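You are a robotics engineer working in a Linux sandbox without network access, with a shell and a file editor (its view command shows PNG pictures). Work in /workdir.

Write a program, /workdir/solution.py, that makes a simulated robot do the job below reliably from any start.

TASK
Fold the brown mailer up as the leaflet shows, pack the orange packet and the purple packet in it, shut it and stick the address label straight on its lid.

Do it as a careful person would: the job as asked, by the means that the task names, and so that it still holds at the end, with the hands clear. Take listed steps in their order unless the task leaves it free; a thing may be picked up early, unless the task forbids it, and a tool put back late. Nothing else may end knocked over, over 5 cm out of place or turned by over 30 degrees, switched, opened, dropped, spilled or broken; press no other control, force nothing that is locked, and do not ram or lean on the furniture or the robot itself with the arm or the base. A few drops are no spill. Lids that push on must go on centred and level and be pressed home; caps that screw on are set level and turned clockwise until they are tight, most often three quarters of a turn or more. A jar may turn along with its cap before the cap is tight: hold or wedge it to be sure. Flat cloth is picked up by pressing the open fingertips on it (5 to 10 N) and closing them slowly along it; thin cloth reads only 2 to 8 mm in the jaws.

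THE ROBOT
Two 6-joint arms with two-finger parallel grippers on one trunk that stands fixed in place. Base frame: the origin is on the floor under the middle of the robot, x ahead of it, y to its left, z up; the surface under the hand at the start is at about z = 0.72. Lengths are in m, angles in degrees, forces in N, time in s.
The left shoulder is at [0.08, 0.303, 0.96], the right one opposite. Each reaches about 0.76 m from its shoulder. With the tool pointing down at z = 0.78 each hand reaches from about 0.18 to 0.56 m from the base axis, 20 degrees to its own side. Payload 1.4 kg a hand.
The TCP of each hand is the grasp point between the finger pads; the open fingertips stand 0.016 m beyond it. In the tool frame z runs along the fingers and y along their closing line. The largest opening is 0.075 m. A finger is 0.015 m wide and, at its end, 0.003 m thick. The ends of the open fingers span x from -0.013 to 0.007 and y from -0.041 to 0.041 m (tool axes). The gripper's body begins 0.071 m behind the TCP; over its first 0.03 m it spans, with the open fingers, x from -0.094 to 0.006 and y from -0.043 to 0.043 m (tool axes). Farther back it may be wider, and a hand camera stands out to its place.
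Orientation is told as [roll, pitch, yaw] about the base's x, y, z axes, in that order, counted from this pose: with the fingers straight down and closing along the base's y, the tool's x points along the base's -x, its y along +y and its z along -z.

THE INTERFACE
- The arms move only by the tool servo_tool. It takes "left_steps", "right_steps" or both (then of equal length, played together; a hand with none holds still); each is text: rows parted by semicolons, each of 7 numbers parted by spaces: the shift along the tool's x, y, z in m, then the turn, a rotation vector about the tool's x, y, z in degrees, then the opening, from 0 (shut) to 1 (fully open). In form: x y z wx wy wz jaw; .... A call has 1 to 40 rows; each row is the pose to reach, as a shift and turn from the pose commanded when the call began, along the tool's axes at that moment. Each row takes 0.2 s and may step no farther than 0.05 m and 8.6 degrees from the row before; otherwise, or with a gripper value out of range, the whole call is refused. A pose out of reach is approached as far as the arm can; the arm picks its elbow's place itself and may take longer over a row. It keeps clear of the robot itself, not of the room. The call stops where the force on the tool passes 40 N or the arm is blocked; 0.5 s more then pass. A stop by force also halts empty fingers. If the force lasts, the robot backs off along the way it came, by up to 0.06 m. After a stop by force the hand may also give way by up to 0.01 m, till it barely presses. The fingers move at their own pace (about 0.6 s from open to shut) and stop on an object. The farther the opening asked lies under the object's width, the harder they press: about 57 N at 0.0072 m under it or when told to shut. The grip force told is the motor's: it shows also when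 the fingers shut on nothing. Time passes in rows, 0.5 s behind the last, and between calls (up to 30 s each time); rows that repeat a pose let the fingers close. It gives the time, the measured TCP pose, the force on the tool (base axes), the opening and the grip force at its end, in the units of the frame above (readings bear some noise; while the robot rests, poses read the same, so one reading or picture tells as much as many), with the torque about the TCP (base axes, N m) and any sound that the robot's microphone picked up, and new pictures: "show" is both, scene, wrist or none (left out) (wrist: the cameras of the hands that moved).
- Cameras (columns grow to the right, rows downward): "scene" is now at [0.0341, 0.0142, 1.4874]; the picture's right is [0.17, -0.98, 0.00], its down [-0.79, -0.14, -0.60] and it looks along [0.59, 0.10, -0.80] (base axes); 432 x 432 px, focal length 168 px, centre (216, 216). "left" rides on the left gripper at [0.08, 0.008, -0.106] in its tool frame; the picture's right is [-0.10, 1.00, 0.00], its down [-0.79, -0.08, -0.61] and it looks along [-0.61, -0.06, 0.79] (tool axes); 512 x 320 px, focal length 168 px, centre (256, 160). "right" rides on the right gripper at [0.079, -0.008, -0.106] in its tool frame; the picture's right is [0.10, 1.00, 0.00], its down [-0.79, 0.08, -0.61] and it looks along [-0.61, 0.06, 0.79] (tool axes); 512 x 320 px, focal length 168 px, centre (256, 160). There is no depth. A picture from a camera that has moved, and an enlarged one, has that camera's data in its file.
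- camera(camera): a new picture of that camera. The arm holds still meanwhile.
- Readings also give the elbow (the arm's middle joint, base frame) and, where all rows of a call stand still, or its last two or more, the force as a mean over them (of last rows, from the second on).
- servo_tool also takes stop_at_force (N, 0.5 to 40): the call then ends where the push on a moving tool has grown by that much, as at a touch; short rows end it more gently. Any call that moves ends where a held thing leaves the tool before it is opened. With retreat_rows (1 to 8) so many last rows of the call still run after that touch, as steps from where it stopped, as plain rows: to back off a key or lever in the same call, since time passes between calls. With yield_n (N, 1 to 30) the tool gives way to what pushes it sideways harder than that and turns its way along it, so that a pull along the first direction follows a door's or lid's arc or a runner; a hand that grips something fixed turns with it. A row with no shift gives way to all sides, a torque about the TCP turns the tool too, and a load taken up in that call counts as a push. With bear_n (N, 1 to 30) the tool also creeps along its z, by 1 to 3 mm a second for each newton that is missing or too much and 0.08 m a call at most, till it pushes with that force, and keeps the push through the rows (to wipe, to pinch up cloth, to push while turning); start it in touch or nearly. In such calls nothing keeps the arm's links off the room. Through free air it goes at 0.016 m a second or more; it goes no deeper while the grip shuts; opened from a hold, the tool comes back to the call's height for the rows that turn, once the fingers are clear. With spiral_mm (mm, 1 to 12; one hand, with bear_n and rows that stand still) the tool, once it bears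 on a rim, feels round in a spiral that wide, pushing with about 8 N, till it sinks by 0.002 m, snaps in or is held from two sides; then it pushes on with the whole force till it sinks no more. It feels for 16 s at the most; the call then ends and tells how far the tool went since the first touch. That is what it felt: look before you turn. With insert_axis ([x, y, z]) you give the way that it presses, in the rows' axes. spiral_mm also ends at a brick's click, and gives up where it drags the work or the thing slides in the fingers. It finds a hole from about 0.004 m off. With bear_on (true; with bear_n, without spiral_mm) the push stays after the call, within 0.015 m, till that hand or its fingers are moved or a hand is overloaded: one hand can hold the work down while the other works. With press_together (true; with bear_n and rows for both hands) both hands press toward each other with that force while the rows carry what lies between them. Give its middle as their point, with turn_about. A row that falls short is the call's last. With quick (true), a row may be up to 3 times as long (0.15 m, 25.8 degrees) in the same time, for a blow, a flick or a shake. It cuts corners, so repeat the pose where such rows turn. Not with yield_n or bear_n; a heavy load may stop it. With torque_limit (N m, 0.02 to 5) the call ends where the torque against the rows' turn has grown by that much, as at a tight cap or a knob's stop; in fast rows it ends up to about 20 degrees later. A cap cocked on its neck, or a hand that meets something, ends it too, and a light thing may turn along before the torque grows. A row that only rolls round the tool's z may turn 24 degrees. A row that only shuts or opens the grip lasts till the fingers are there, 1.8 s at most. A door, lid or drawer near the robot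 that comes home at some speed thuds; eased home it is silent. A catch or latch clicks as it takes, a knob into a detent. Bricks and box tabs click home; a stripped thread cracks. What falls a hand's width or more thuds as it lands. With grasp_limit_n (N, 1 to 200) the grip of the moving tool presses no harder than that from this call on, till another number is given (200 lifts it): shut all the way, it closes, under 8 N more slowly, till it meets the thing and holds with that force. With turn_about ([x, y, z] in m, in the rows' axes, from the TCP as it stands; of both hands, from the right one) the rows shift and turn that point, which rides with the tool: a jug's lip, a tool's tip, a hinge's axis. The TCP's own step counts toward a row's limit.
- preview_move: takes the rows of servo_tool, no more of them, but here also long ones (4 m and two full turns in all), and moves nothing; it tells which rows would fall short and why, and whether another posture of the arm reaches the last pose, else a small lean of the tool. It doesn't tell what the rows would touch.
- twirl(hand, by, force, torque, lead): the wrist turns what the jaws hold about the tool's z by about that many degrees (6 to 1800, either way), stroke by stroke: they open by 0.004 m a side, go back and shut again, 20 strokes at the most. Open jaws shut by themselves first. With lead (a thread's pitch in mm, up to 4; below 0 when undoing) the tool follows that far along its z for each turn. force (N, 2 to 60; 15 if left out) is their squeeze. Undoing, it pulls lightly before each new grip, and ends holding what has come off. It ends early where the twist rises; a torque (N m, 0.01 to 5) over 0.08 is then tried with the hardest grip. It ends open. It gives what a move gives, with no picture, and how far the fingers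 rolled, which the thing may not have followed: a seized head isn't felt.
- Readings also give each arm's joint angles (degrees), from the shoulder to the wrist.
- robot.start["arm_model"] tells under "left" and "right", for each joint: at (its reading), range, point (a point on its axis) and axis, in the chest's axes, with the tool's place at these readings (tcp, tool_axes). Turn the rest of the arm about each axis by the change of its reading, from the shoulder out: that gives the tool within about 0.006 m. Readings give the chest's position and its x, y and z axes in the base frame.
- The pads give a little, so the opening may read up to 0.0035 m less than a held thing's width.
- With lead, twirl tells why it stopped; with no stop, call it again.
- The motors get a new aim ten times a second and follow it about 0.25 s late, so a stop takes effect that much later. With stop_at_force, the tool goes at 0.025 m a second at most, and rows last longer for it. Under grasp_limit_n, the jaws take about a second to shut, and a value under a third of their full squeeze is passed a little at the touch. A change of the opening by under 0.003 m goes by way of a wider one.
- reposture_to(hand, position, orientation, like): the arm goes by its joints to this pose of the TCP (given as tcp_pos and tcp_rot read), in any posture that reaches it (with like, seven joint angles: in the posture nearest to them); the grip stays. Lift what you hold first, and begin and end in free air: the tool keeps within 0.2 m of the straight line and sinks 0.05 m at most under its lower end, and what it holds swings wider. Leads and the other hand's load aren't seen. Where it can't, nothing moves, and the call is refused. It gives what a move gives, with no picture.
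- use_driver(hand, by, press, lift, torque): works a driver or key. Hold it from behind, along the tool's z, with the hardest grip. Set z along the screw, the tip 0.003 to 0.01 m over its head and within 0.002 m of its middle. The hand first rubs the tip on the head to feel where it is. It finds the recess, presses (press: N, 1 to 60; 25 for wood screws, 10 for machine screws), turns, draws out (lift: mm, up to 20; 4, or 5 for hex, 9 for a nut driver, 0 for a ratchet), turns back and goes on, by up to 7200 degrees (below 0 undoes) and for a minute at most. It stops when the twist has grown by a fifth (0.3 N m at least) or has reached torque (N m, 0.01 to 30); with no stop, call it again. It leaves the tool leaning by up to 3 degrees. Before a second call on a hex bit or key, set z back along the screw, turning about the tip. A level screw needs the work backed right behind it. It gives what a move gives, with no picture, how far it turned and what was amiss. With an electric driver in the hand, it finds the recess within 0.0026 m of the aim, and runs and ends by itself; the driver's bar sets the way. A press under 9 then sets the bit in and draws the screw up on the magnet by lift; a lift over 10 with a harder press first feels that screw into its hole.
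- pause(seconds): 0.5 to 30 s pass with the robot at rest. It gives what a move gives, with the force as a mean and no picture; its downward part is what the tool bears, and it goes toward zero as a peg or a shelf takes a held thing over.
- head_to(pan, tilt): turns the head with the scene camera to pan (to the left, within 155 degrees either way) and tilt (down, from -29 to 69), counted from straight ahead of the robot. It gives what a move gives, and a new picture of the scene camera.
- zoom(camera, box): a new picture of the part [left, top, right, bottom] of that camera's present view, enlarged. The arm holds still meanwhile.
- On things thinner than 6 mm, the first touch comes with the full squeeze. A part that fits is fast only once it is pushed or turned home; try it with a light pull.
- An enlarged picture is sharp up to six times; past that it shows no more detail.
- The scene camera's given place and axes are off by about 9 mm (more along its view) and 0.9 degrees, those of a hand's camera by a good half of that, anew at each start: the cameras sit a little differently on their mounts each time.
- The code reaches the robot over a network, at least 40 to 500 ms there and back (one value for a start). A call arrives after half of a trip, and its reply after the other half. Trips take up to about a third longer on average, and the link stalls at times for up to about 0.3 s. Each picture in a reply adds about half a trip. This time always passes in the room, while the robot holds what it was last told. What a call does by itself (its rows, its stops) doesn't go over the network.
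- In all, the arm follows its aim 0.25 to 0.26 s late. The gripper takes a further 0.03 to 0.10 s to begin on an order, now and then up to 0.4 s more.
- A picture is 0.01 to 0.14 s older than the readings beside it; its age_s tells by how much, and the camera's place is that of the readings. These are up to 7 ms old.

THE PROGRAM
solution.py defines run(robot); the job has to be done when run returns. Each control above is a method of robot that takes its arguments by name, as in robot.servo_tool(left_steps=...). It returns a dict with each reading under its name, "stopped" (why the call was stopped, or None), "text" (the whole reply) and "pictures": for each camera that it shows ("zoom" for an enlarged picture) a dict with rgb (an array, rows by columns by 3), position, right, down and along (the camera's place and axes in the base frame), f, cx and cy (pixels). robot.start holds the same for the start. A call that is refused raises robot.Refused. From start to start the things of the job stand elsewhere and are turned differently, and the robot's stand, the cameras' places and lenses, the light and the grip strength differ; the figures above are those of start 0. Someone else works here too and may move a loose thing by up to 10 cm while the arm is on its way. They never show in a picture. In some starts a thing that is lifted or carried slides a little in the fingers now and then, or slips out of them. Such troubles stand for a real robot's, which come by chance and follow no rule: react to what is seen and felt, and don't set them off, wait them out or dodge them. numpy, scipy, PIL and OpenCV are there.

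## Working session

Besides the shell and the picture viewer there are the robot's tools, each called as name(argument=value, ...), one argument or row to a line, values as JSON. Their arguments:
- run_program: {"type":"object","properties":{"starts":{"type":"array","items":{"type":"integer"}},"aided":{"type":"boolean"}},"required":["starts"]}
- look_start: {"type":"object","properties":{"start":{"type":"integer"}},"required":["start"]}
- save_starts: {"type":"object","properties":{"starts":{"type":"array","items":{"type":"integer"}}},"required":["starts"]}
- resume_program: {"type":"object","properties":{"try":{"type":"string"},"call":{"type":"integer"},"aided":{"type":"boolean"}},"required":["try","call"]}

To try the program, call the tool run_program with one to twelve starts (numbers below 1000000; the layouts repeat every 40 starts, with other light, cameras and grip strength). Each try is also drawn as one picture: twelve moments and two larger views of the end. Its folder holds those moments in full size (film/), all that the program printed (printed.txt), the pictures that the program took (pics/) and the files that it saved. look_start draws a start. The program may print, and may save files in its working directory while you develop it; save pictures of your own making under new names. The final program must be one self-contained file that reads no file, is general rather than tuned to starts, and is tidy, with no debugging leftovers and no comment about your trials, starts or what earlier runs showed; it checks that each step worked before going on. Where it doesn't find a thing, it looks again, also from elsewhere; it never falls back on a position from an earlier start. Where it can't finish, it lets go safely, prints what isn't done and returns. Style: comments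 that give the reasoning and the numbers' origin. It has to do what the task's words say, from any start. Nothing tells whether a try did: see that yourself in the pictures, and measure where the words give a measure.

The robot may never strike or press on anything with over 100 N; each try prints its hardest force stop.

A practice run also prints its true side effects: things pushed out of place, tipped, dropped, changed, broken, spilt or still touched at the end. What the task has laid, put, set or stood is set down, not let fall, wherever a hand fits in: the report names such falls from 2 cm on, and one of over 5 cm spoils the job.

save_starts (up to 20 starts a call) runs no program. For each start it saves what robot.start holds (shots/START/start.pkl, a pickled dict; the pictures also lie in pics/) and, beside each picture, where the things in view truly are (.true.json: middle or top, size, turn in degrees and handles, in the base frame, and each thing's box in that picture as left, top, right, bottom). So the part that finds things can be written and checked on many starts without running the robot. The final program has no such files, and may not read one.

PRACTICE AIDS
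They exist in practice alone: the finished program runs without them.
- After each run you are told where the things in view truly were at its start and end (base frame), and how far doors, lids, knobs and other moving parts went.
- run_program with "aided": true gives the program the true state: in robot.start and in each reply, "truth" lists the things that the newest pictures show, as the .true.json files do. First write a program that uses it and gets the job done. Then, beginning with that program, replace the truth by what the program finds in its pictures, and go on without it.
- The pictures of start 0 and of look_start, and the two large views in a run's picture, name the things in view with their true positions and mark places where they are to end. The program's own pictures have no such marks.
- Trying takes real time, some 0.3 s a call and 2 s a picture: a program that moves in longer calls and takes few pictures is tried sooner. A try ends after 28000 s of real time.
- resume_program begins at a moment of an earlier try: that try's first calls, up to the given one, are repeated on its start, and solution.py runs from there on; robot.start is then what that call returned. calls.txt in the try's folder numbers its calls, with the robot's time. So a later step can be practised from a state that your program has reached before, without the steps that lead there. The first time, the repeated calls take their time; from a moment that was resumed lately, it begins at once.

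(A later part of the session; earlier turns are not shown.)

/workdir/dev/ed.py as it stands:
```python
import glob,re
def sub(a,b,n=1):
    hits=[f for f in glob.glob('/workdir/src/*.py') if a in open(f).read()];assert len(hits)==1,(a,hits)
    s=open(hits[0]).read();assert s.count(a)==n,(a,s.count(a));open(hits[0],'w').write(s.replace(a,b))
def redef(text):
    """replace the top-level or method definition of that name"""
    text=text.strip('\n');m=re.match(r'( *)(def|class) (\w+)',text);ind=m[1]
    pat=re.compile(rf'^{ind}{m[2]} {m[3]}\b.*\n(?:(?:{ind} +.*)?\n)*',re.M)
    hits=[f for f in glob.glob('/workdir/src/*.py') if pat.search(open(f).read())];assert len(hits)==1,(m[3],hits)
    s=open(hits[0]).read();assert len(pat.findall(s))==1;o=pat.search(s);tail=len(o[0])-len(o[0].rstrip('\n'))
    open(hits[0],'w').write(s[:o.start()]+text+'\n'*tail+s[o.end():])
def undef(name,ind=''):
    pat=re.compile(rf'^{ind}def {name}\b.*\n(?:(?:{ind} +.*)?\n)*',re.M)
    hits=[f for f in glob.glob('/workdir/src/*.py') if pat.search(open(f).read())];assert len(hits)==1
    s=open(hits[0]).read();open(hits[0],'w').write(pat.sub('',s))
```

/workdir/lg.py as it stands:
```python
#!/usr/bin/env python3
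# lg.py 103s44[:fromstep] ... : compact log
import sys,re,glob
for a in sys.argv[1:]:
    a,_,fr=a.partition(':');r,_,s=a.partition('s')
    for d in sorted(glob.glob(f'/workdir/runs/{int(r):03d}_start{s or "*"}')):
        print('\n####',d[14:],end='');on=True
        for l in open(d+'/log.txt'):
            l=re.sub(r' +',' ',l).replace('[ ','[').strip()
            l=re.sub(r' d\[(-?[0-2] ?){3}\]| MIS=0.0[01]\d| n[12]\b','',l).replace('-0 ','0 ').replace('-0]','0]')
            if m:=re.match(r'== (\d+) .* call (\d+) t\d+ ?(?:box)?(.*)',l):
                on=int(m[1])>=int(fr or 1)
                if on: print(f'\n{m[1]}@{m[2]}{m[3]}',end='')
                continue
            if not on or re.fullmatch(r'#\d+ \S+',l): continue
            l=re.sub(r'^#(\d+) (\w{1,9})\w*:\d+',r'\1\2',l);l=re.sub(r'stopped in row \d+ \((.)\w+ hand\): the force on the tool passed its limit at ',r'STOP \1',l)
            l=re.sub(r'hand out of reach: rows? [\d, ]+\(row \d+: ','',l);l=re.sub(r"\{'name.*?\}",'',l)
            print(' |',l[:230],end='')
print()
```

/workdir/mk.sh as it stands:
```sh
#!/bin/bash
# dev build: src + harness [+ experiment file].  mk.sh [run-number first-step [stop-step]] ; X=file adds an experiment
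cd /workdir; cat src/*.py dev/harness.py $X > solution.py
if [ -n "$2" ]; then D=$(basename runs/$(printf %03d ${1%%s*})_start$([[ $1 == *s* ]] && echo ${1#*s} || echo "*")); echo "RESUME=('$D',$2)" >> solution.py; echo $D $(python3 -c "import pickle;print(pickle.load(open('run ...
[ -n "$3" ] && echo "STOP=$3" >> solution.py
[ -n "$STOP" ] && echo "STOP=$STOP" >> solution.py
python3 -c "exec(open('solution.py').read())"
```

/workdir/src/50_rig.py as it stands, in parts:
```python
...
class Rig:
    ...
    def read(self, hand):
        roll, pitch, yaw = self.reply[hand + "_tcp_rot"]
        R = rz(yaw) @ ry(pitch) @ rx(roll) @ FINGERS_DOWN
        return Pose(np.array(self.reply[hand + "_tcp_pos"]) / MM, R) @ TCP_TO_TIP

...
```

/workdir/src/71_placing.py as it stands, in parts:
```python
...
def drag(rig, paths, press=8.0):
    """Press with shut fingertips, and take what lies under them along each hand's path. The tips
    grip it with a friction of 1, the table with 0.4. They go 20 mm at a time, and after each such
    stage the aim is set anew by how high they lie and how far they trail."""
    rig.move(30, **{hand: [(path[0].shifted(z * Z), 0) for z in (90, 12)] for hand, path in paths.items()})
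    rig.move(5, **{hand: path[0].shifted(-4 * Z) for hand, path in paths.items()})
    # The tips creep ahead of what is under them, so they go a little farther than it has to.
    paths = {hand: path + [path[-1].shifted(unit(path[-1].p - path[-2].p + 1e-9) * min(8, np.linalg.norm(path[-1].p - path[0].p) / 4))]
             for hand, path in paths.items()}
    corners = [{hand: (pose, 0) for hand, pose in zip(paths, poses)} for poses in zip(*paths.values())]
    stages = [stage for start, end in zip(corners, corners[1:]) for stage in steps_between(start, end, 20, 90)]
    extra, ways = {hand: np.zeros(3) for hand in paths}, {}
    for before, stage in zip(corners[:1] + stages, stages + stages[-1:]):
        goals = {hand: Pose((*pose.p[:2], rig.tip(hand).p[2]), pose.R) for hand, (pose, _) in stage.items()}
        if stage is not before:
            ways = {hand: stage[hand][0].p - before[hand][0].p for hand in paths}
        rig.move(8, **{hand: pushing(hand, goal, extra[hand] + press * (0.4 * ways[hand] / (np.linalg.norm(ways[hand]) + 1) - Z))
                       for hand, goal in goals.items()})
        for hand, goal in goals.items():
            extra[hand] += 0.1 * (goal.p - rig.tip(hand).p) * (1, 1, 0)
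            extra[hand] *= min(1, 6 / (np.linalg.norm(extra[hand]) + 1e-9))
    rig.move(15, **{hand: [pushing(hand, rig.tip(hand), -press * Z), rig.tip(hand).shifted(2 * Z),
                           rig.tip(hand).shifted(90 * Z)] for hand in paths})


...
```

```bash
cd /workdir; ./lg.py 110; python3 dev/drags.py 110s73 110s44
```

```text
#### 110_start44
1@34 [487 136] 152 | 50lay_ready mv[2 3 0]
2@122 [380 47] -84 | 129raise_fro F=13. | 136raise_fro mv[0 5 -1] F=20. | 145raise_fro F=45. | 157raise_fro F=88. Lfe=-17. Rfe=-17.
3@158 [388 49] -85 | 167square_up mv[-5 0 3] | 176square_up mv[-2 10 -2] | 194square_up mv[5 3 1]
4@194 [383 35] -84
#### 110_start73
1@34 [351 -191] 32 | #57 find orange packet [392 359] 9 c0.88 d[4 1 0] | #81 find purple packet [643 257] 157 c0.96 d[-4 -2 1] | 97lay_ready mv[-3 0 0] | 167lay_ready mv[1 0 2] d[-3 0 0] | 193lay_ready mv[3 -2 1] d[-1 -3 0] | 211lay_ready d[0 -3 0]
2@231 [377 93] -85 | 238raise_fro mv[0 5 -1] d[0 -3 0] F=4. | 252raise_fro mv[0 4 -1] F=11. | 259raise_fro mv[0 5 -1] F=18. | 268square_up mv[2 10 -1] d[1 -3 0] | 270has_moved d[1 -3 0] | 273hold_down d[1 -3 0] | 277raise_fro F=29. | 281raise_fro F=46. | 293raise_fro F=87. Lfe=-13. Rfe=-14. | 303square_up mv[-1 11 -1]
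3@303 [386 97] -86 | 312square_up mv[-1 0 3] d[0 -3 0] | 321square_up mv[1 10 -2] | 339square_up mv[8 3 1]
4@339 [379 87] -84
110s73
#82 n4,5 |l at[90 164] go[66 -14] slip[9 1] N10,10 e23,17 |r at[0 -80] go[61 -15] slip[9 -2] N11,12 e22,24
#100 n8,9 |l at[92 166] go[148 178] slip[13 20] N12,9 e22,19 |r at[-100 -78] go[146 178] slip[11 20] N11,11 e19,21
#126 n8,9 |l at[0 225] go[173 -101] slip[187 -66] N9,14 e30,50 |r at[0 -79] go[-119 99] slip[-26 13] N20,13 e52,20
#152 n4,5 |l at[0 224] go[84 -3] slip[5 0] N9,10 e22,25 |r at[-2 -79] go[89 -6] slip[21 -3] N4,11 e25,12
#170 n8,9 |l at[-93 166] go[185 1] slip[10 19] N10,11 e22,23 |r at[99 -77] go[-183 -18] slip[-19 -8] N19,14 e56,23
#196 n4,5 |l at[-92 164] go[59 28] slip[13 15] N7,13 e11,5 |r at[163 0] go[-30 -64] slip[-5 -13] N18,18 e39,44
#214 n4,5 |l at[-91 165] go[-12 37] slip[-8 13] N13,8 e25,7 |r at[163 -1] go[-23 7] slip[-6 1] N12,10 e19,21
#260 n1,2 |l at[-159 -9] go[-2 -22] slip[-2 -9] N8,11 e38,46 |r at[160 -8] go[-2 -7] slip[-2 -6] N15,14 e23,27
#295 n1,2 |l at[-159 -9] go[-1 -7] slip[-1 -6] N13,10 e30,41 |r at[159 -10] go[0 -4] slip[0 -3] N14,13 e22,26
#304 n1,2 |l at[-158 -9] go[8 59] slip[3 34] N14,2 e34,7 |r at[159 -9] go[0 -5] slip[0 -3] N14,15 e22,25
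#313 n1,2 |l at[-159 -8] go[1 -36] slip[-1 -16] N7,12 e36,44 |r at[159 -9] go[2 -6] slip[1 -2] N14,15 e19,19
#322 n1,2 |l at[-159 -9] go[31 -26] slip[5 -7] N8,10 e21,20 |r at[159 -9] go[29 23] slip[6 3] N16,14 e15,15
#331 n1,2 |l at[-159 -9] go[-22 9] slip[-6 0] N21,21 e19,24 |r at[159 -8] go[-25 -21] slip[-7 -8] N12,13 e24,29
110s44
#35 n4,5 |l at[101 -78] go[-56 -7] slip[-8 1] N10,10 e27,16 |r at[0 224] go[-53 -4] slip[-10 2] N14,10 e25,20
#53 n8,9 |l at[100 -76] go[49 180] slip[15 21] N14,8 e19,22 |r at[94 166] go[-184 0] slip[-11 23] N11,12 e21,7
#79 n8,9 |l at[-99 -78] go[154 -31] slip[17 0] N17,9 e33,24 |r at[166 -1] go[-38 168] slip[10 44] N11,12 e16,9
#105 n4,5 |l at[-115 1] go[61 -78] slip[11 -10] N16,14 e26,21 |r at[165 0] go[61 -48] slip[13 -9] N15,17 e37,33
#159 n1,2 |l at[-159 -9] go[19 58] slip[11 33] N11,0 e30,4 |r at[160 -9] go[8 -5] slip[5 -3] N16,17 e25,30
#168 n1,2 |l at[-161 -10] go[7 -35] slip[2 -12] N10,11 e31,38 |r at[159 -9] go[7 -6] slip[4 -6] N15,16 e19,19
#177 n1,2 |l at[-160 -9] go[33 -23] slip[4 -4] N12,11 e19,21 |r at[160 -9] go[32 25] slip[7 4] N11,10 e13,11
#186 n1,2 |l at[-160 -9] go[-24 9] slip[-4 -1] N17,19 e17,20 |r at[161 -9] go[-27 -22] slip[-6 -4] N10,11 e24,27
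```

```bash
cd /workdir && python3 - <<'E'
exec(open('dev/ed.py').read())
sub("for before, stage in zip(corners[:1] + stages, stages + stages[-1:]):","stages += stages[-1:] * 2\n    for before, stage in zip(corners[:1] + stages, stages):")
E
./mk.sh
```

```text
(no output)
```

run_program(
  starts=[44,57,61,66,73,48],
  aided=true,
)

```text
start 44: the program ran to its end; ended at 1227 s after 563 calls; force stops 0; side effects: none; picture: runs/111_start44/film.png
truly, at the start (base frame, m): brown mailer middle [0.482, 0.138, 0.721], turned 153.0 degrees; orange packet middle [0.371, 0.377, 0.728], turned -80.0 degrees; brown mailer inside top [0.48, 0.135, 0.723], turned 153.0 degrees; purple packet middle [0.54, 0.371, 0.728], turned 140.0 degrees; address label middle [0.551, -0.284, 0.795], turned -58.0 degrees; brown mailer right front ear middle [0.427, 0.255, 0.721], turned to -0.0 degrees (shut 90.0, open 0.0); brown mailer right lid wing middle [0.328, 0.039, 0.721], turned to 0.0 degrees (shut 90.0, open 0.0); brown mailer right wall top middle [0.356, 0.203, 0.721], turned to 0.0 degrees (shut 90.0, open 0.0); brown mailer right outer wall middle [0.384, 0.189, 0.721], turned to -0.0 degrees (shut 90.0, open 0.0); brown mailer right inner wall middle [0.329, 0.217, 0.721], turned to 0.0 degrees (shut 90.0, open 0.0); brown mailer tuck flap middle [0.375, -0.069, 0.721], turned to -0.0 degrees (shut 90.0, open 0.0); brown mailer front wall middle [0.519, 0.209, 0.721], turned to 0.0 degrees (shut 90.0, open 0.0); brown mailer lid middle [0.41, -0.003, 0.721], turned to -0.0 degrees (shut 90.0, open 0.0); brown mailer right back ear middle [0.355, 0.115, 0.721], turned to 0.0 degrees (shut 90.0, open 0.0); brown mailer back wall middle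 [0.445, 0.067, 0.721], turned to -0.0 degrees (shut 90.0, open 0.0); brown mailer left lid wing middle [0.491, -0.045, 0.721], turned to 0.0 degrees (shut 90.0, open 0.0)
truly, at the end (base frame, m): brown mailer middle [0.396, -0.018, 0.721], turned -65.0 degrees; purple packet middle [0.395, -0.022, 0.747], turned 115.0 degrees; address label middle [0.406, -0.034, 0.776], turned -65.0 degrees; die spring middle [0.36, -0.584, 0.73], turned -90.0 degrees; die spring middle [0.36, -0.636, 0.73], turned -90.0 degrees; pin cap middle [0.38, 0.635, 0.738], turned -47.0 degrees; side guide middle [0.45, -0.56, 0.728], turned -90.0 degrees; side guide middle [0.45, -0.61, 0.728], turned -90.0 degrees; axle cap middle [0.445, 0.634, 0.742], turned 81.0 degrees; die spring middle [0.36, -0.688, 0.73], turned -90.0 degrees; pressure bar middle [0.455, -0.67, 0.726], turned -90.0 degrees; die spring middle [0.36, -0.74, 0.73], turned -90.0 degrees; bobbin cradle middle [0.465, 0.68, 0.73], turned -90.0 degrees; feed block middle [0.555, -0.575, 0.738], turned -90.0 degrees; pressure bar middle [0.455, -0.73, 0.726], turned -90.0 degrees; paper bobbin middle [0.52, 0.71, 0.777], turned -118.0 degrees
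truly, parts that move: brown mailer right front ear turns from 90 (shut) to 0 (open) degrees: -0 at the start, -27.9 to 150 on the way, 89.4 at the end; brown mailer right lid wing turns from 90 (shut) to 0 (open) degrees: 0 at the start, -0.1 to 164.7 on the way, 92.8 at the end; brown mailer right wall top turns from 90 (shut) to 0 (open) degrees: 0 at the start, -0.8 to 98.8 on the way, 80.7 at the end; brown mailer right outer wall turns from 90 (shut) to 0 (open) degrees: -0 at the start, -0.3 to 90.5 on the way, 89.5 at the end; brown mailer right inner wall turns from 90 (shut) to 0 (open) degrees: 0 at the start, -4.6 to 110.5 on the way, 98.4 at the end; brown mailer tuck flap turns from 90 (shut) to 0 (open) degrees: -0 at the start, -1.4 to 125.3 on the way, 83.6 at the end; brown mailer front wall turns from 90 (shut) to 0 (open) degrees: 0 at the start, 0 to 146.8 on the way, 86 at the end; brown mailer lid turns from 90 (shut) to 0 (open) degrees: -0 at the start, -3.9 to 95.4 on the way, 95.3 at the end

start 57: the program ran to its end; ended at 428 s after 218 calls; force stops 4, the hardest at 50 N; side effects: ord label feed is still touched; picture: runs/111_start57/film.png
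truly, at the start (base frame, m): brown mailer middle [0.335, -0.021, 0.721], turned -108.0 degrees; orange packet middle [0.264, 0.206, 0.728], turned 83.0 degrees; brown mailer inside top [0.338, -0.022, 0.723], turned -108.0 degrees; purple packet middle [0.362, 0.287, 0.728], turned -130.0 degrees; address label middle [0.292, -0.333, 0.795], turned -57.0 degrees; brown mailer right outer wall middle [0.301, -0.127, 0.721], turned to -0.0 degrees (shut 90.0, open 0.0); brown mailer right wall top middle [0.291, -0.156, 0.721], turned to 0.0 degrees (shut 90.0, open 0.0); brown mailer right inner wall middle [0.282, -0.185, 0.721], turned to 0.0 degrees (shut 90.0, open 0.0); brown mailer right back ear middle [0.378, -0.143, 0.721], turned to 0.0 degrees (shut 90.0, open 0.0); brown mailer right front ear middle [0.228, -0.095, 0.721], turned to -0.0 degrees (shut 90.0, open 0.0); brown mailer left front ear middle [0.291, 0.101, 0.721], turned to -0.0 degrees (shut 90.0, open 0.0); brown mailer back wall middle [0.411, -0.045, 0.721], turned to -0.0 degrees (shut 90.0, open 0.0); brown mailer front wall middle [0.259, 0.003, 0.721], turned to 0.0 degrees (shut 90.0, open 0.0); label feeder middle [0.332, -0.306, 0.757], turned -57.0 degrees; brown mailer left wall top middle [0.378, 0.114, 0.721], turned to 0.0 degrees (shut 90.0, open 0.0); brown mailer left outer wall middle [0.368, 0.085, 0.721], turned to -0.0 degrees (shut 90.0, open 0.0)
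truly, at the end (base frame, m): brown mailer middle [0.315, 0.056, 0.721], turned -91.0 degrees; orange packet middle [0.312, 0.385, 0.728], turned 116.0 degrees; brown mailer inside top [0.319, 0.056, 0.723], turned -91.0 degrees; purple packet middle [0.4, 0.359, 0.728], turned -136.0 degrees; address label middle [0.292, -0.333, 0.795], turned -57.0 degrees; brown mailer right inner wall middle [0.311, -0.116, 0.722], turned to 0.2 degrees (shut 90.0, open 0.0); brown mailer right wall top middle [0.312, -0.086, 0.722], turned to -0.2 degrees (shut 90.0, open 0.0); brown mailer right outer wall middle [0.312, -0.055, 0.722], turned to 0.6 degrees (shut 90.0, open 0.0); brown mailer right back ear middle [0.389, -0.048, 0.731], turned to 0.7 degrees (shut 90.0, open 0.0); brown mailer right front ear middle [0.254, -0.044, 0.747], turned to -13.2 degrees (shut 90.0, open 0.0); brown mailer left lid wing middle [0.47, 0.144, 0.76], turned to 0.1 degrees (shut 90.0, open 0.0); brown mailer right lid wing middle [0.465, -0.04, 0.76], turned to 0.6 degrees (shut 90.0, open 0.0); brown mailer left back ear middle [0.395, 0.157, 0.731], turned to 0.3 degrees (shut 90.0, open 0.0); brown mailer back wall middle [0.394, 0.054, 0.731], turned to 21.0 degrees (shut 90.0, open 0.0); brown mailer front wall middle [0.261, 0.058, 0.749], turned to 87.2 degrees (shut 90.0, open 0.0); brown mailer left inner wall middle [0.32, 0.228, 0.722], turned to 0.3 degrees (shut 90.0, open 0.0)
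truly, parts that move: brown mailer right outer wall turns from 90 (shut) to 0 (open) degrees: -0 at the start, -0 to 4.1 on the way, 0.6 at the end; brown mailer right wall top turns from 90 (shut) to 0 (open) degrees: 0 at the start, -0.3 to 0 on the way, -0.2 at the end; brown mailer right inner wall turns from 90 (shut) to 0 (open) degrees: 0 at the start, 0 to 0.3 on the way, 0.2 at the end; brown mailer right back ear turns from 90 (shut) to 0 (open) degrees: 0 at the start, -0.1 to 0.7 on the way, 0.7 at the end; brown mailer right front ear turns from 90 (shut) to 0 (open) degrees: -0 at the start, -27.9 to 0.2 on the way, -13.2 at the end; brown mailer left front ear turns from 90 (shut) to 0 (open) degrees: -0 at the start, -27.9 to -0 on the way, -13.2 at the end; brown mailer back wall turns from 90 (shut) to 0 (open) degrees: -0 at the start, -0.2 to 48.1 on the way, 21 at the end; brown mailer front wall turns from 90 (shut) to 0 (open) degrees: 0 at the start, 0 to 146.7 on the way, 87.2 at the end

start 61: the program ran to its end; ended at 756 s after 280 calls; force stops 1, the hardest at 40 N; side effects: ord mailer is still touched; picture: runs/111_start61/film.png
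truly, at the start (base frame, m): brown mailer middle [0.485, 0.009, 0.721], turned -85.0 degrees; orange packet middle [0.417, 0.356, 0.728], turned 116.0 degrees; brown mailer inside top [0.489, 0.009, 0.723], turned -85.0 degrees; purple packet middle [0.666, 0.241, 0.728], turned -150.0 degrees; address label middle [0.463, -0.274, 0.795], turned -94.0 degrees; die spring middle [0.36, -0.584, 0.73], turned -90.0 degrees; brown mailer left front ear middle [0.398, 0.104, 0.721], turned to -0.0 degrees (shut 90.0, open 0.0); side guide middle [0.45, -0.56, 0.728], turned -90.0 degrees; die spring middle [0.36, -0.636, 0.73], turned -90.0 degrees; brown mailer left inner wall middle [0.47, 0.18, 0.721], turned to 0.0 degrees (shut 90.0, open 0.0); brown mailer left wall top middle [0.472, 0.15, 0.721], turned to 0.0 degrees (shut 90.0, open 0.0); brown mailer left outer wall middle [0.475, 0.12, 0.721], turned to -0.0 degrees (shut 90.0, open 0.0); brown mailer front wall middle [0.406, 0.002, 0.721], turned to 0.0 degrees (shut 90.0, open 0.0); side guide middle [0.45, -0.61, 0.728], turned -90.0 degrees; die spring middle [0.36, -0.688, 0.73], turned -90.0 degrees; label feeder middle [0.511, -0.277, 0.757], turned -94.0 degrees
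truly, at the end (base frame, m): brown mailer middle [0.388, 0.067, 0.721], turned -89.0 degrees; orange packet middle [0.417, 0.356, 0.728], turned 116.0 degrees; brown mailer inside top [0.392, 0.067, 0.723], turned -89.0 degrees; purple packet middle [0.666, 0.241, 0.728], turned -150.0 degrees; address label middle [0.463, -0.274, 0.795], turned -94.0 degrees; brown mailer back wall middle [0.443, 0.068, 0.749], turned to 84.6 degrees (shut 90.0, open 0.0); brown mailer right back ear middle [0.422, -0.015, 0.75], turned to 84.2 degrees (shut 90.0, open 0.0); brown mailer right front ear middle [0.359, -0.013, 0.748], turned to 91.9 degrees (shut 90.0, open 0.0); brown mailer front wall middle [0.335, 0.066, 0.749], turned to 88.5 degrees (shut 90.0, open 0.0); brown mailer right outer wall middle [0.39, -0.044, 0.722], turned to 0.1 degrees (shut 90.0, open 0.0); brown mailer lid middle [0.45, 0.068, 0.827], turned to 0.8 degrees (shut 90.0, open 0.0); brown mailer left back ear middle [0.419, 0.149, 0.75], turned to 86.2 degrees (shut 90.0, open 0.0); brown mailer left front ear middle [0.356, 0.145, 0.748], turned to 92.1 degrees (shut 90.0, open 0.0); brown mailer right wall top middle [0.391, -0.075, 0.722], turned to -0.3 degrees (shut 90.0, open 0.0); brown mailer right lid wing middle [0.451, -0.024, 0.828], turned to 0.3 degrees (shut 90.0, open 0.0); brown mailer left inner wall middle [0.386, 0.194, 0.769], turned to 63.6 degrees (shut 90.0, open 0.0)
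truly, parts that move: brown mailer left front ear turns from 90 (shut) to 0 (open) degrees: -0 at the start, -34.4 to 155.2 on the way, 92.1 at the end; brown mailer left inner wall turns from 90 (shut) to 0 (open) degrees: 0 at the start, -1.7 to 111.5 on the way, 63.6 at the end; brown mailer left wall top turns from 90 (shut) to 0 (open) degrees: 0 at the start, -0.9 to 69.3 on the way, 37.2 at the end; brown mailer left outer wall turns from 90 (shut) to 0 (open) degrees: -0 at the start, -0.2 to 74.2 on the way, 19 at the end; brown mailer front wall turns from 90 (shut) to 0 (open) degrees: 0 at the start, 0 to 148.3 on the way, 88.5 at the end; brown mailer left back ear turns from 90 (shut) to 0 (open) degrees: 0 at the start, -23 to 148 on the way, 86.2 at the end; brown mailer back wall turns from 90 (shut) to 0 (open) degrees: -0 at the start, -0 to 146.2 on the way, 84.6 at the end; brown mailer right front ear turns from 90 (shut) to 0 (open) degrees: -0 at the start, -34.4 to 155.5 on the way, 91.9 at the end

start 66: the program ran to its end; ended at 1537 s after 634 calls; force stops 1, the hardest at 40 N; side effects: none; picture: runs/111_start66/film.png
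truly, at the start (base frame, m): brown mailer middle [0.487, 0.09, 0.721], turned 57.0 degrees; orange packet middle [0.573, 0.487, 0.728], turned -154.0 degrees; brown mailer inside top [0.484, 0.092, 0.723], turned 57.0 degrees; purple packet middle [0.446, 0.356, 0.728], turned 130.0 degrees; address label middle [0.558, -0.204, 0.795], turned -104.0 degrees; brown mailer left inner wall middle [0.394, -0.055, 0.721], turned to 0.0 degrees (shut 90.0, open 0.0); brown mailer left back ear middle [0.366, 0.046, 0.721], turned to 0.0 degrees (shut 90.0, open 0.0); brown mailer left wall top middle [0.41, -0.029, 0.721], turned to 0.0 degrees (shut 90.0, open 0.0); brown mailer left lid wing middle [0.304, 0.099, 0.721], turned to 0.0 degrees (shut 90.0, open 0.0); brown mailer left outer wall middle [0.427, -0.003, 0.721], turned to -0.0 degrees (shut 90.0, open 0.0); brown mailer tuck flap middle [0.292, 0.217, 0.721], turned to -0.0 degrees (shut 90.0, open 0.0); brown mailer lid middle [0.354, 0.176, 0.721], turned to -0.0 degrees (shut 90.0, open 0.0); brown mailer right lid wing middle [0.404, 0.253, 0.721], turned to 0.0 degrees (shut 90.0, open 0.0); brown mailer back wall middle [0.42, 0.133, 0.721], turned to -0.0 degrees (shut 90.0, open 0.0); brown mailer left front ear middle [0.497, -0.039, 0.721], turned to -0.0 degrees (shut 90.0, open 0.0); brown mailer right back ear middle [0.477, 0.219, 0.721], turned to 0.0 degrees (shut 90.0, open 0.0)
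truly, at the end (base frame, m): brown mailer middle [0.39, -0.015, 0.721], turned -64.0 degrees; purple packet middle [0.392, -0.018, 0.747], turned 115.0 degrees; address label middle [0.397, -0.033, 0.776], turned -65.0 degrees; die spring middle [0.36, -0.534, 0.73], turned -90.0 degrees; die spring middle [0.36, -0.586, 0.73], turned -90.0 degrees; side guide middle [0.45, -0.51, 0.728], turned -90.0 degrees; die spring middle [0.36, -0.638, 0.73], turned -90.0 degrees; side guide middle [0.45, -0.56, 0.728], turned -90.0 degrees; die spring middle [0.36, -0.69, 0.73], turned -90.0 degrees; pressure bar middle [0.455, -0.62, 0.726], turned -90.0 degrees; pressure bar middle [0.455, -0.68, 0.726], turned -90.0 degrees; feed block middle [0.555, -0.525, 0.738], turned -90.0 degrees; slotted cheek middle [0.57, -0.615, 0.749], turned -90.0 degrees; bobbin cradle middle [0.465, 0.73, 0.73], turned -90.0 degrees; brown mailer right front ear middle [0.396, -0.101, 0.749], turned to 89.4 degrees (shut 90.0, open 0.0)
truly, parts that move: brown mailer left inner wall turns from 90 (shut) to 0 (open) degrees: 0 at the start, -6.1 to 110 on the way, 93.2 at the end; brown mailer left back ear turns from 90 (shut) to 0 (open) degrees: 0 at the start, -22.8 to 147.3 on the way, 89.4 at the end; brown mailer left wall top turns from 90 (shut) to 0 (open) degrees: 0 at the start, -0.5 to 98.9 on the way, 86 at the end; brown mailer left lid wing turns from 90 (shut) to 0 (open) degrees: 0 at the start, -0.1 to 167.1 on the way, 99.3 at the end; brown mailer left outer wall turns from 90 (shut) to 0 (open) degrees: -0 at the start, -0.3 to 90.7 on the way, 89.5 at the end; brown mailer tuck flap turns from 90 (shut) to 0 (open) degrees: -0 at the start, -0.3 to 117 on the way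, 84.5 at the end; brown mailer lid turns from 90 (shut) to 0 (open) degrees: -0 at the start, -5.6 to 94.7 on the way, 94.5 at the end; brown mailer right lid wing turns from 90 (shut) to 0 (open) degrees: 0 at the start, 0 to 158 on the way, 91.3 at the end

start 73: the program ran to its end; ended at 988 s after 513 calls; force stops 2, the hardest at 40 N; side effects: ord mailer is still touched; picture: runs/111_start73/film.png
truly, at the start (base frame, m): brown mailer middle [0.355, -0.185, 0.721], turned 34.0 degrees; orange packet middle [0.398, 0.129, 0.728], turned 166.0 degrees; brown mailer inside top [0.353, -0.182, 0.723], turned 34.0 degrees; purple packet middle [0.557, 0.116, 0.728], turned -31.0 degrees; address label middle [0.36, -0.419, 0.795], turned -95.0 degrees; axle cap middle [0.345, 0.484, 0.742], turned 81.0 degrees; paper bobbin middle [0.42, 0.56, 0.777], turned -118.0 degrees; pin cap middle [0.28, 0.485, 0.738], turned -47.0 degrees; bobbin cradle middle [0.365, 0.53, 0.73], turned -90.0 degrees; wooden hub middle [0.29, 0.565, 0.746], turned -118.0 degrees; brown mailer left outer wall middle [0.263, -0.247, 0.721], turned to -0.0 degrees (shut 90.0, open 0.0); brown mailer left front ear middle [0.314, -0.308, 0.721], turned to -0.0 degrees (shut 90.0, open 0.0); brown mailer left wall top middle [0.238, -0.264, 0.721], turned to 0.0 degrees (shut 90.0, open 0.0); brown mailer left inner wall middle [0.212, -0.281, 0.721], turned to 0.0 degrees (shut 90.0, open 0.0); brown mailer front wall middle [0.4, -0.252, 0.721], turned to 0.0 degrees (shut 90.0, open 0.0); brown mailer left back ear middle [0.226, -0.177, 0.721], turned to 0.0 degrees (shut 90.0, open 0.0)
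truly, at the end (base frame, m): brown mailer middle [0.394, 0.076, 0.721], turned -84.0 degrees; orange packet middle [0.375, 0.363, 0.728], turned -169.0 degrees; brown mailer inside top [0.398, 0.076, 0.723], turned -84.0 degrees; purple packet middle [0.63, 0.301, 0.728], turned -21.0 degrees; address label middle [0.36, -0.419, 0.795], turned -95.0 degrees; brown mailer back wall middle [0.449, 0.081, 0.749], turned to 85.2 degrees (shut 90.0, open 0.0); brown mailer front wall middle [0.34, 0.07, 0.749], turned to 86.9 degrees (shut 90.0, open 0.0); brown mailer right front ear middle [0.372, -0.006, 0.749], turned to 92.1 degrees (shut 90.0, open 0.0); brown mailer right back ear middle [0.435, -0.003, 0.749], turned to 84.4 degrees (shut 90.0, open 0.0); brown mailer left front ear middle [0.355, 0.151, 0.749], turned to 92.8 degrees (shut 90.0, open 0.0); brown mailer left back ear middle [0.417, 0.161, 0.749], turned to 83.5 degrees (shut 90.0, open 0.0); brown mailer right outer wall middle [0.406, -0.035, 0.722], turned to 0.2 degrees (shut 90.0, open 0.0); brown mailer lid middle [0.454, 0.082, 0.827], turned to 0.8 degrees (shut 90.0, open 0.0); brown mailer left outer wall middle [0.382, 0.185, 0.728], turned to 13.7 degrees (shut 90.0, open 0.0); brown mailer left inner wall middle [0.38, 0.205, 0.763], turned to 81.4 degrees (shut 90.0, open 0.0); brown mailer right lid wing middle [0.464, -0.009, 0.828], turned to 0.3 degrees (shut 90.0, open 0.0)
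truly, parts that move: brown mailer left outer wall turns from 90 (shut) to 0 (open) degrees: -0 at the start, -0.2 to 72.6 on the way, 13.7 at the end; brown mailer left front ear turns from 90 (shut) to 0 (open) degrees: -0 at the start, -26.4 to 157.6 on the way, 92.8 at the end; brown mailer left wall top turns from 90 (shut) to 0 (open) degrees: 0 at the start, -0.5 to 47.6 on the way, 20.9 at the end; brown mailer left inner wall turns from 90 (shut) to 0 (open) degrees: 0 at the start, -1.6 to 135.7 on the way, 81.4 at the end; brown mailer front wall turns from 90 (shut) to 0 (open) degrees: 0 at the start, 0 to 145.7 on the way, 86.9 at the end; brown mailer left back ear turns from 90 (shut) to 0 (open) degrees: 0 at the start, -25.3 to 149.7 on the way, 83.5 at the end; brown mailer lid turns from 90 (shut) to 0 (open) degrees: -0 at the start, -0.1 to 12 on the way, 0.8 at the end; brown mailer back wall turns from 90 (shut) to 0 (open) degrees: -0 at the start, -0.2 to 147 on the way, 85.2 at the end

start 48: the program ran to its end; ended at 1043 s after 474 calls; force stops 3, the hardest at 40 N; side effects: none; picture: runs/111_start48/film.png
truly, at the start (base frame, m): brown mailer middle [0.436, 0.087, 0.721], turned -118.0 degrees; orange packet middle [0.392, 0.325, 0.728], turned 73.0 degrees; brown mailer inside top [0.44, 0.085, 0.723], turned -118.0 degrees; purple packet middle [0.534, 0.403, 0.728], turned 55.0 degrees; address label middle [0.558, -0.336, 0.795], turned -88.0 degrees; brown mailer right inner wall middle [0.356, -0.065, 0.721], turned to 0.0 degrees (shut 90.0, open 0.0); brown mailer right wall top middle [0.37, -0.038, 0.721], turned to 0.0 degrees (shut 90.0, open 0.0); brown mailer right outer wall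 middle [0.385, -0.011, 0.721], turned to -0.0 degrees (shut 90.0, open 0.0); brown mailer right front ear middle [0.319, 0.033, 0.721], turned to -0.0 degrees (shut 90.0, open 0.0); brown mailer right back ear middle [0.458, -0.04, 0.721], turned to 0.0 degrees (shut 90.0, open 0.0); brown mailer front wall middle [0.366, 0.124, 0.721], turned to 0.0 degrees (shut 90.0, open 0.0); brown mailer left front ear middle [0.414, 0.215, 0.721], turned to -0.0 degrees (shut 90.0, open 0.0); brown mailer back wall middle [0.507, 0.05, 0.721], turned to -0.0 degrees (shut 90.0, open 0.0); brown mailer right lid wing middle [0.534, -0.068, 0.721], turned to 0.0 degrees (shut 90.0, open 0.0); brown mailer left outer wall middle [0.488, 0.186, 0.721], turned to -0.0 degrees (shut 90.0, open 0.0); brown mailer left wall top middle [0.502, 0.213, 0.721], turned to 0.0 degrees (shut 90.0, open 0.0)
truly, at the end (base frame, m): brown mailer middle [0.392, -0.027, 0.721], turned -70.0 degrees; purple packet middle [0.395, -0.028, 0.747], turned -70.0 degrees; address label middle [0.397, -0.045, 0.776], turned -70.0 degrees; pin cap middle [0.38, 0.585, 0.738], turned -47.0 degrees; die spring middle [0.36, -0.634, 0.73], turned -90.0 degrees; axle cap middle [0.445, 0.584, 0.742], turned 81.0 degrees; wooden hub middle [0.39, 0.665, 0.746], turned -118.0 degrees; die spring middle [0.36, -0.686, 0.73], turned -90.0 degrees; side guide middle [0.45, -0.61, 0.728], turned -90.0 degrees; bobbin cradle middle [0.465, 0.63, 0.73], turned -90.0 degrees; side guide middle [0.45, -0.66, 0.728], turned -90.0 degrees; die spring middle [0.36, -0.738, 0.73], turned -90.0 degrees; paper bobbin middle [0.52, 0.66, 0.777], turned -118.0 degrees; pressure bar middle [0.455, -0.72, 0.726], turned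 -90.0 degrees; die spring middle [0.36, -0.79, 0.73], turned -90.0 degrees; feed block middle [0.555, -0.625, 0.738], turned -90.0 degrees
truly, parts that move: brown mailer right inner wall turns from 90 (shut) to 0 (open) degrees: 0 at the start, -4.5 to 107.7 on the way, 97.6 at the end; brown mailer right wall top turns from 90 (shut) to 0 (open) degrees: 0 at the start, -0.8 to 99 on the way, 81.6 at the end; brown mailer right outer wall turns from 90 (shut) to 0 (open) degrees: -0 at the start, -0.5 to 90.5 on the way, 89.5 at the end; brown mailer right front ear turns from 90 (shut) to 0 (open) degrees: -0 at the start, -36.8 to 157.1 on the way, 89.4 at the end; brown mailer right back ear turns from 90 (shut) to 0 (open) degrees: 0 at the start, -23.4 to 151.4 on the way, 89.4 at the end; brown mailer front wall turns from 90 (shut) to 0 (open) degrees: 0 at the start, 0 to 148.9 on the way, 88.7 at the end; brown mailer left front ear turns from 90 (shut) to 0 (open) degrees: -0 at the start, -36.8 to 156.6 on the way, 89.4 at the end; brown mailer back wall turns from 90 (shut) to 0 (open) degrees: -0 at the start, -0 to 146.4 on the way, 89.3 at the end
```

```bash
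cd /workdir; ./lg.py 111:3
```

```text
#### 111_start44
3@172 [386 45] -84 | 187break_bac B=22
4@187 [387 47] -84 | 193raise_bac B=81 | 203raise_bac B=89 Lbe=-12. Rbe=-12.
5@205 [385 47] -84 | 215square_up mv[-2 5 2]
6@215 [377 42] -88 | 217has_moved B=87. | 220hold_down Lbe=0/-12 | 239turn_ears F=80. B=76. Rfe=89. Rbe=85.
7@239 [380 40] -88 | 245hold_down mv[-2 3 0] Lbe=-11 | 264turn_ears Lfe=94. Lbe=85.
8@264 [384 44] -88 | 311raise_sid Lo=47 Lt=41
9@311 [387 46] -88 | 318right_wal F=87. B=89. | 328roll_side Lbe=85/89 Lo=89. Lt=60/80 Li=110/100 | ! 330 press_wall_top:4 heard: click, click | 332roll_side Lfe=89 Lbe=89. Lt=82/93 Li=98/87
10@332 [388 47] -88 | 343square_up mv[-4 10 2] | 348hold_down mv[2 3 0] | 365raise_sid mv[2 3 1] Ro=45 Rt=42
11@365 [388 39] -87 | 375roll_side Rbe=86/89 Ro=89. Rt=99 Ri=20/103 | ! 377 press_wall_top:4 heard: click, click | 379roll_side Rt=82 Ri=98.
12@379 [389 39] -87
13@379 [389 39] -87 | 382has_moved Rt=82. | 393fold_wing Rw=93
14@394 [390 38] -87 | 396has_moved Rw=93. | 406fold_wing Lw=95
15@407 [390 39] -87 | #412 match pack:12 [375 375] 100 c0.89 | 416has_moved Lw=95. | #425 match is_packed:3 [380 36] -87 c0.38
16@425 [388 39] -87 | #430 match pack:12 [545 370] -42 c0.93 | #443 match is_packed:3 [384 34] -87 c0.89
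17@443 [388 39] -87 | 456shut_mail d[1 -3 1] MIS=0.040 Lid=32. Tk=37 | 457has_moved mv[-1 3 0] | 480shut_mail Tk=70 | 481has_moved mv[-1 2 2] | 503shut_mail d[-2 12 0] Lid=87/95 Tk=92/84 | 504has_moved mv[2 -11 0]
18@505 [381 38] -85 | #508 find label [551 -286] 122 c0.94 | 509stick_lab Lid=92 Tk=86 | 521square_up mv[-3 3 0] | #525 match take_label:11 [548 -288] -57 c0.94 | ! limit 531 stick_label:15 right 1 of 19 | #532 match see_label:3 [411 -36] -62 c0.85 tilt25 | 551stick_lab mv[-2 -2 -1] | #552 match see_label:3 [407 -36] -66 c0.97 tilt3
19@562 [399 -20] -65 | label [18.7 2.3] -0.0  {'Rfe': 89.4}
#### 111_start48
3@128 [385 35] -85 | 143break_bac B=22
4@143 [386 36] -86 | 149raise_bac B=81 | 158raise_bac B=87 Lbe=-9. Rbe=-9.
5@160 [384 36] -85 | 170square_up mv[-4 5 2]
6@170 [377 34] -88 | 172has_moved B=87. | 175hold_down mv[2 2 0] Lbe=0/-9 | 194turn_ears F=81. B=76. Rfe=93. Rbe=85.
7@194 [381 31] -88 | 200hold_down Lbe=-9 | 219turn_ears mv[-1 2 -1] B=72. Lfe=95. Lbe=86.
8@219 [384 33] -89 | ! 235 carry_side_up:23 STOP r40 N | 238raise_sid mv[-2 2 -1] Lo=48 Lt=37
9@238 [386 36] -89 | 245right_wal F=89. B=88. | ! 250 roll_over:26 stopped in row 10 (left hand): the held thing left the tool | ! 251 roll_over:26 heard: click, click | 255roll_side Lfe=89 Lbe=89. Lo=89. Lt=82. Li=98.
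10@255 [387 35] -89 | 262hold_down mv[2 3 0] | ! 278 carry_side_up:23 STOP l40 N | 281raise_sid mv[3 1 1] Ro=48 Rt=39
11@281 [390 29] -88 | ! 289 roll_over:27 heard: click, click | 291roll_side Rbe=89. Ro=89 Rt=82 Ri=98.
12@291 [391 28] -89
13@291 [391 28] -89 | 295has_moved Ro=89. Rt=82. | 305fold_wing Rw=94
14@306 [390 28] -88 | 308has_moved Rw=94. | 318fold_wing Lw=99
15@319 [390 29] -88 | #324 match pack:12 [388 333] 76 c0.88 | 328has_moved Lw=98. | 336pack mv[0 -4 1] | #337 match is_packed:3 [385 25] -88 c0.53
16@337 [386 29] -88 | #342 match pack:12 [528 416] 58 c0.94 | #355 match is_packed:3 [385 25] -88 c0.88
17@355 [386 29] -88 | 368shut_mail d[1 -5 0] MIS=0.037 Lid=35. Tk=34 | 369has_moved mv[-2 5 0] | 392shut_mail d[2 -2 -4] Tk=67 | 393has_moved mv[-2 1 4] | 411shut_mail d[0 12 -2] Lid=97/93 Tk=91 | 412has_moved mv[0 -12 1]
18@413 [380 32] -83 | #416 find label [570 -323] 93 c0.95 d[-1 -3 -1] | 417stick_lab Lid=92 Tk=86 Lw=92 | 429square_up mv[-5 0 -4] | #433 match take_label:11 [568 -326] -87 c0.94 d[2 -5 -1] | ! 438 take_label:19 STOP r40 N | ! limit 441 stick_label:15 right 1 of 21 | #442 match see_label:3 [413 -38] -65 c0.88 tilt24 | 445stick_lab Tk=86. | #463 match see_label:3 [401 -37] -69 c0.97 tilt3
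19@473 [397 -20] -68 | label [18.6 -1.5] 0.0  {}
#### 111_start57
3@176 [324 71] -92 | ! 188 hold_down:12 STOP r43 N | ! 189 hold_down:12 STOP r49 N | 194break_bac B=23
4@194 [324 72] -92 | 200raise_bac tilt3 B=18 | 206raise_bac mv[4 -7 1] B=23. | EXC Failed('the back wall does not swing up') ['raise_back_wall:for _ in attempts(4, "the back wall does', 'attempts:raise Failed(complaint)']
#### 111_start61
3@97 [387 65] -87 | 112break_bac B=22
4@112 [389 66] -87 | 118raise_bac B=81 | 127raise_bac B=87 Lbe=-9. Rbe=-9.
5@129 [388 66] -87 | 139square_up mv[-1 9 1]
6@139 [381 66] -89 | 141has_moved B=87. | 144hold_down mv[2 3 0] Lbe=-0/-9 | 163turn_ears F=81. B=77. Rfe=93. Rbe=85.
7@163 [385 63] -89 | 169hold_down mv[-2 2 0] Lbe=-9 | 188turn_ears B=72. Lfe=94. Lbe=87.
8@188 [389 66] -89 | ! 210 feel_table:3 STOP l40 N | 223raise_sid mv[3 5 0] Lo=38 Lt=28 Li=25/34
9@223 [394 64] -89 | 230right_wal F=89. B=88. | 240roll_side Lo=19 Lt=37 Li=59. | 267roll_side Li=62. | EXC Failed("the left wall's tabs do not take") ['roll_side:for _ in attempts(5, f"the {hand} wall\'s', 'attempts:raise Failed(complaint)']
#### 111_start66
3@231 [391 90] -86 | 246break_bac B=22
4@246 [393 90] -86 | 252raise_bac B=81. | 261raise_bac B=88 Lbe=-9. Rbe=-9.
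5@263 [391 91] -86 | 273square_up mv[0 9 1]
6@273 [381 90] -89 | 275has_moved B=87. | 278hold_down mv[2 3 0] Lbe=-0/-9 | 297turn_ears F=80. B=78. Rfe=92. Rbe=84.
7@297 [385 87] -89 | 303hold_down mv[-2 2 0] Lbe=-8 | 323turn_ears mv[-1 2 0] B=72. Lfe=94. Lbe=86.
8@323 [389 90] -89 | 340raise_sid mv[-3 2 0] Lo=48 Lt=40
9@340 [391 93] -90 | 347right_wal F=87. B=88. | ! 352 roll_over:26 stopped in row 18 (left hand): the held thing left the tool | 359roll_side Lbe=85/89 Lo=89. Lt=74/77 Li=96/102 | ! 361 press_wall_top:4 heard: click, click | 363roll_side Lfe=89 Lt=82.
10@363 [392 93] -90 | 375square_up mv[0 7 1] | 401raise_sid mv[2 3 1] Ro=48 Rt=39
11@401 [384 87] -88 | ! 406 roll_over:26 stopped in row 18 (right hand): the held thing left the tool | ! 409 roll_over:26 heard: click, click | 413roll_side Rbe=89. Ro=90. Rt=82 Ri=98.
12@413 [385 86] -89 | 425square_up mv[-5 5 0] Rt=82.
13@425 [398 60] -92 | 438fold_wing Rw=91
14@439 [398 60] -91 | 441has_moved Rw=91. | 451fold_wing Lw=100
15@452 [399 60] -91 | #457 match pack:12 [576 488] 27 c0.91 | 461has_moved Lw=100. | 469pack mv[-1 -4 2] | #470 match is_packed:3 [391 55] -90 c0.53
16@470 [394 61] -90 | #475 match pack:12 [454 383] -47 c0.94 | #488 match is_packed:3 [390 58] -90 c0.89
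17@488 [395 61] -90 | ! 497 crease_lid:10 right the arm would meet the robot's body; short by 0.003 m and 0.0 degrees) | 502shut_mail d[-8 15 7] Lid=26/30 Tk=48 | 503has_moved mv[5 -16 -7] Tk=41 | 526shut_mail d[-1 -20 -11] MIS=0.068 Tk=50 | 527has_moved mv[-3 20 11] | 550shut_mail MIS=0.038 Tk=75 | 571shut_mail d[-2 12 0] MIS=0.054 Lid=87/95 Tk=98/84 | 572has_moved mv[1 -12 0]
18@573 [387 55] -87 | #576 find label [562 -205] 76 c0.94 | 577stick_lab Lid=92 Tk=86 Lw=92 | ! 584 drag:17 STOP l40 N | 594square_up mv[-10 0 0] Lt=82/86 Li=98/93 | #598 match take_label:11 [558 -208] -105 c0.87 d[3 -5 -1] | #605 match see_label:3 [411 -34] -64 c0.85 tilt24 | #623 match see_label:3 [402 -33] -65 c0.97 tilt3
19@633 [396 -16] -65 | label [19.2 -1.6] -1.0  {'Rfe': 89.4}
#### 111_start73
3@318 [385 88] -85 | 320has_moved d[0 -3 0] | 323hold_down d[0 -3 0] | 333break_bac B=22
4@333 [385 88] -86 | 339raise_bac d[0 -3 1] B=81 | 347raise_bac mv[-1 -7 2] | 357raise_bac mv[0 -3 1] B=88 Lbe=-10. Rbe=-11.
5@359 [375 89] -82 | 369square_up mv[0 5 2]
6@369 [377 90] -88 | 371has_moved B=86. | 374hold_down Lbe=-0/-10 | 393turn_ears F=81. B=72. Rfe=93. Rbe=86.
7@393 [381 87] -88 | 396has_moved d[0 -3 0] | 399hold_down mv[-4 5 0] Lbe=-10 | 418turn_ears Lfe=95. Lbe=84.
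8@418 [387 93] -88 | ! 420 feel_table:3 STOP l40 N | 445raise_sid mv[15 5 2] | ! 447 feel_table:3 STOP l40 N | 460raise_sid mv[9 3 1] Lo=37. Lt=22/13 Li=30/40
9@460 [396 70] -85 | 467right_wal F=87. B=89. | 477roll_side Lo=14. Li=76/80 | 486roll_side Lfe=91. | ! 498 roll_over:23 the left forearm leant on something, up to 4 N | ! 499 roll_over:26 the left forearm leant on something, up to 4 N | 504roll_side d[0 -3 0] | EXC Failed("the left wall's tabs do not take") ['roll_side:for _ in attempts(5, f"the {hand} wall\'s', 'attempts:raise Failed(complaint)']
```

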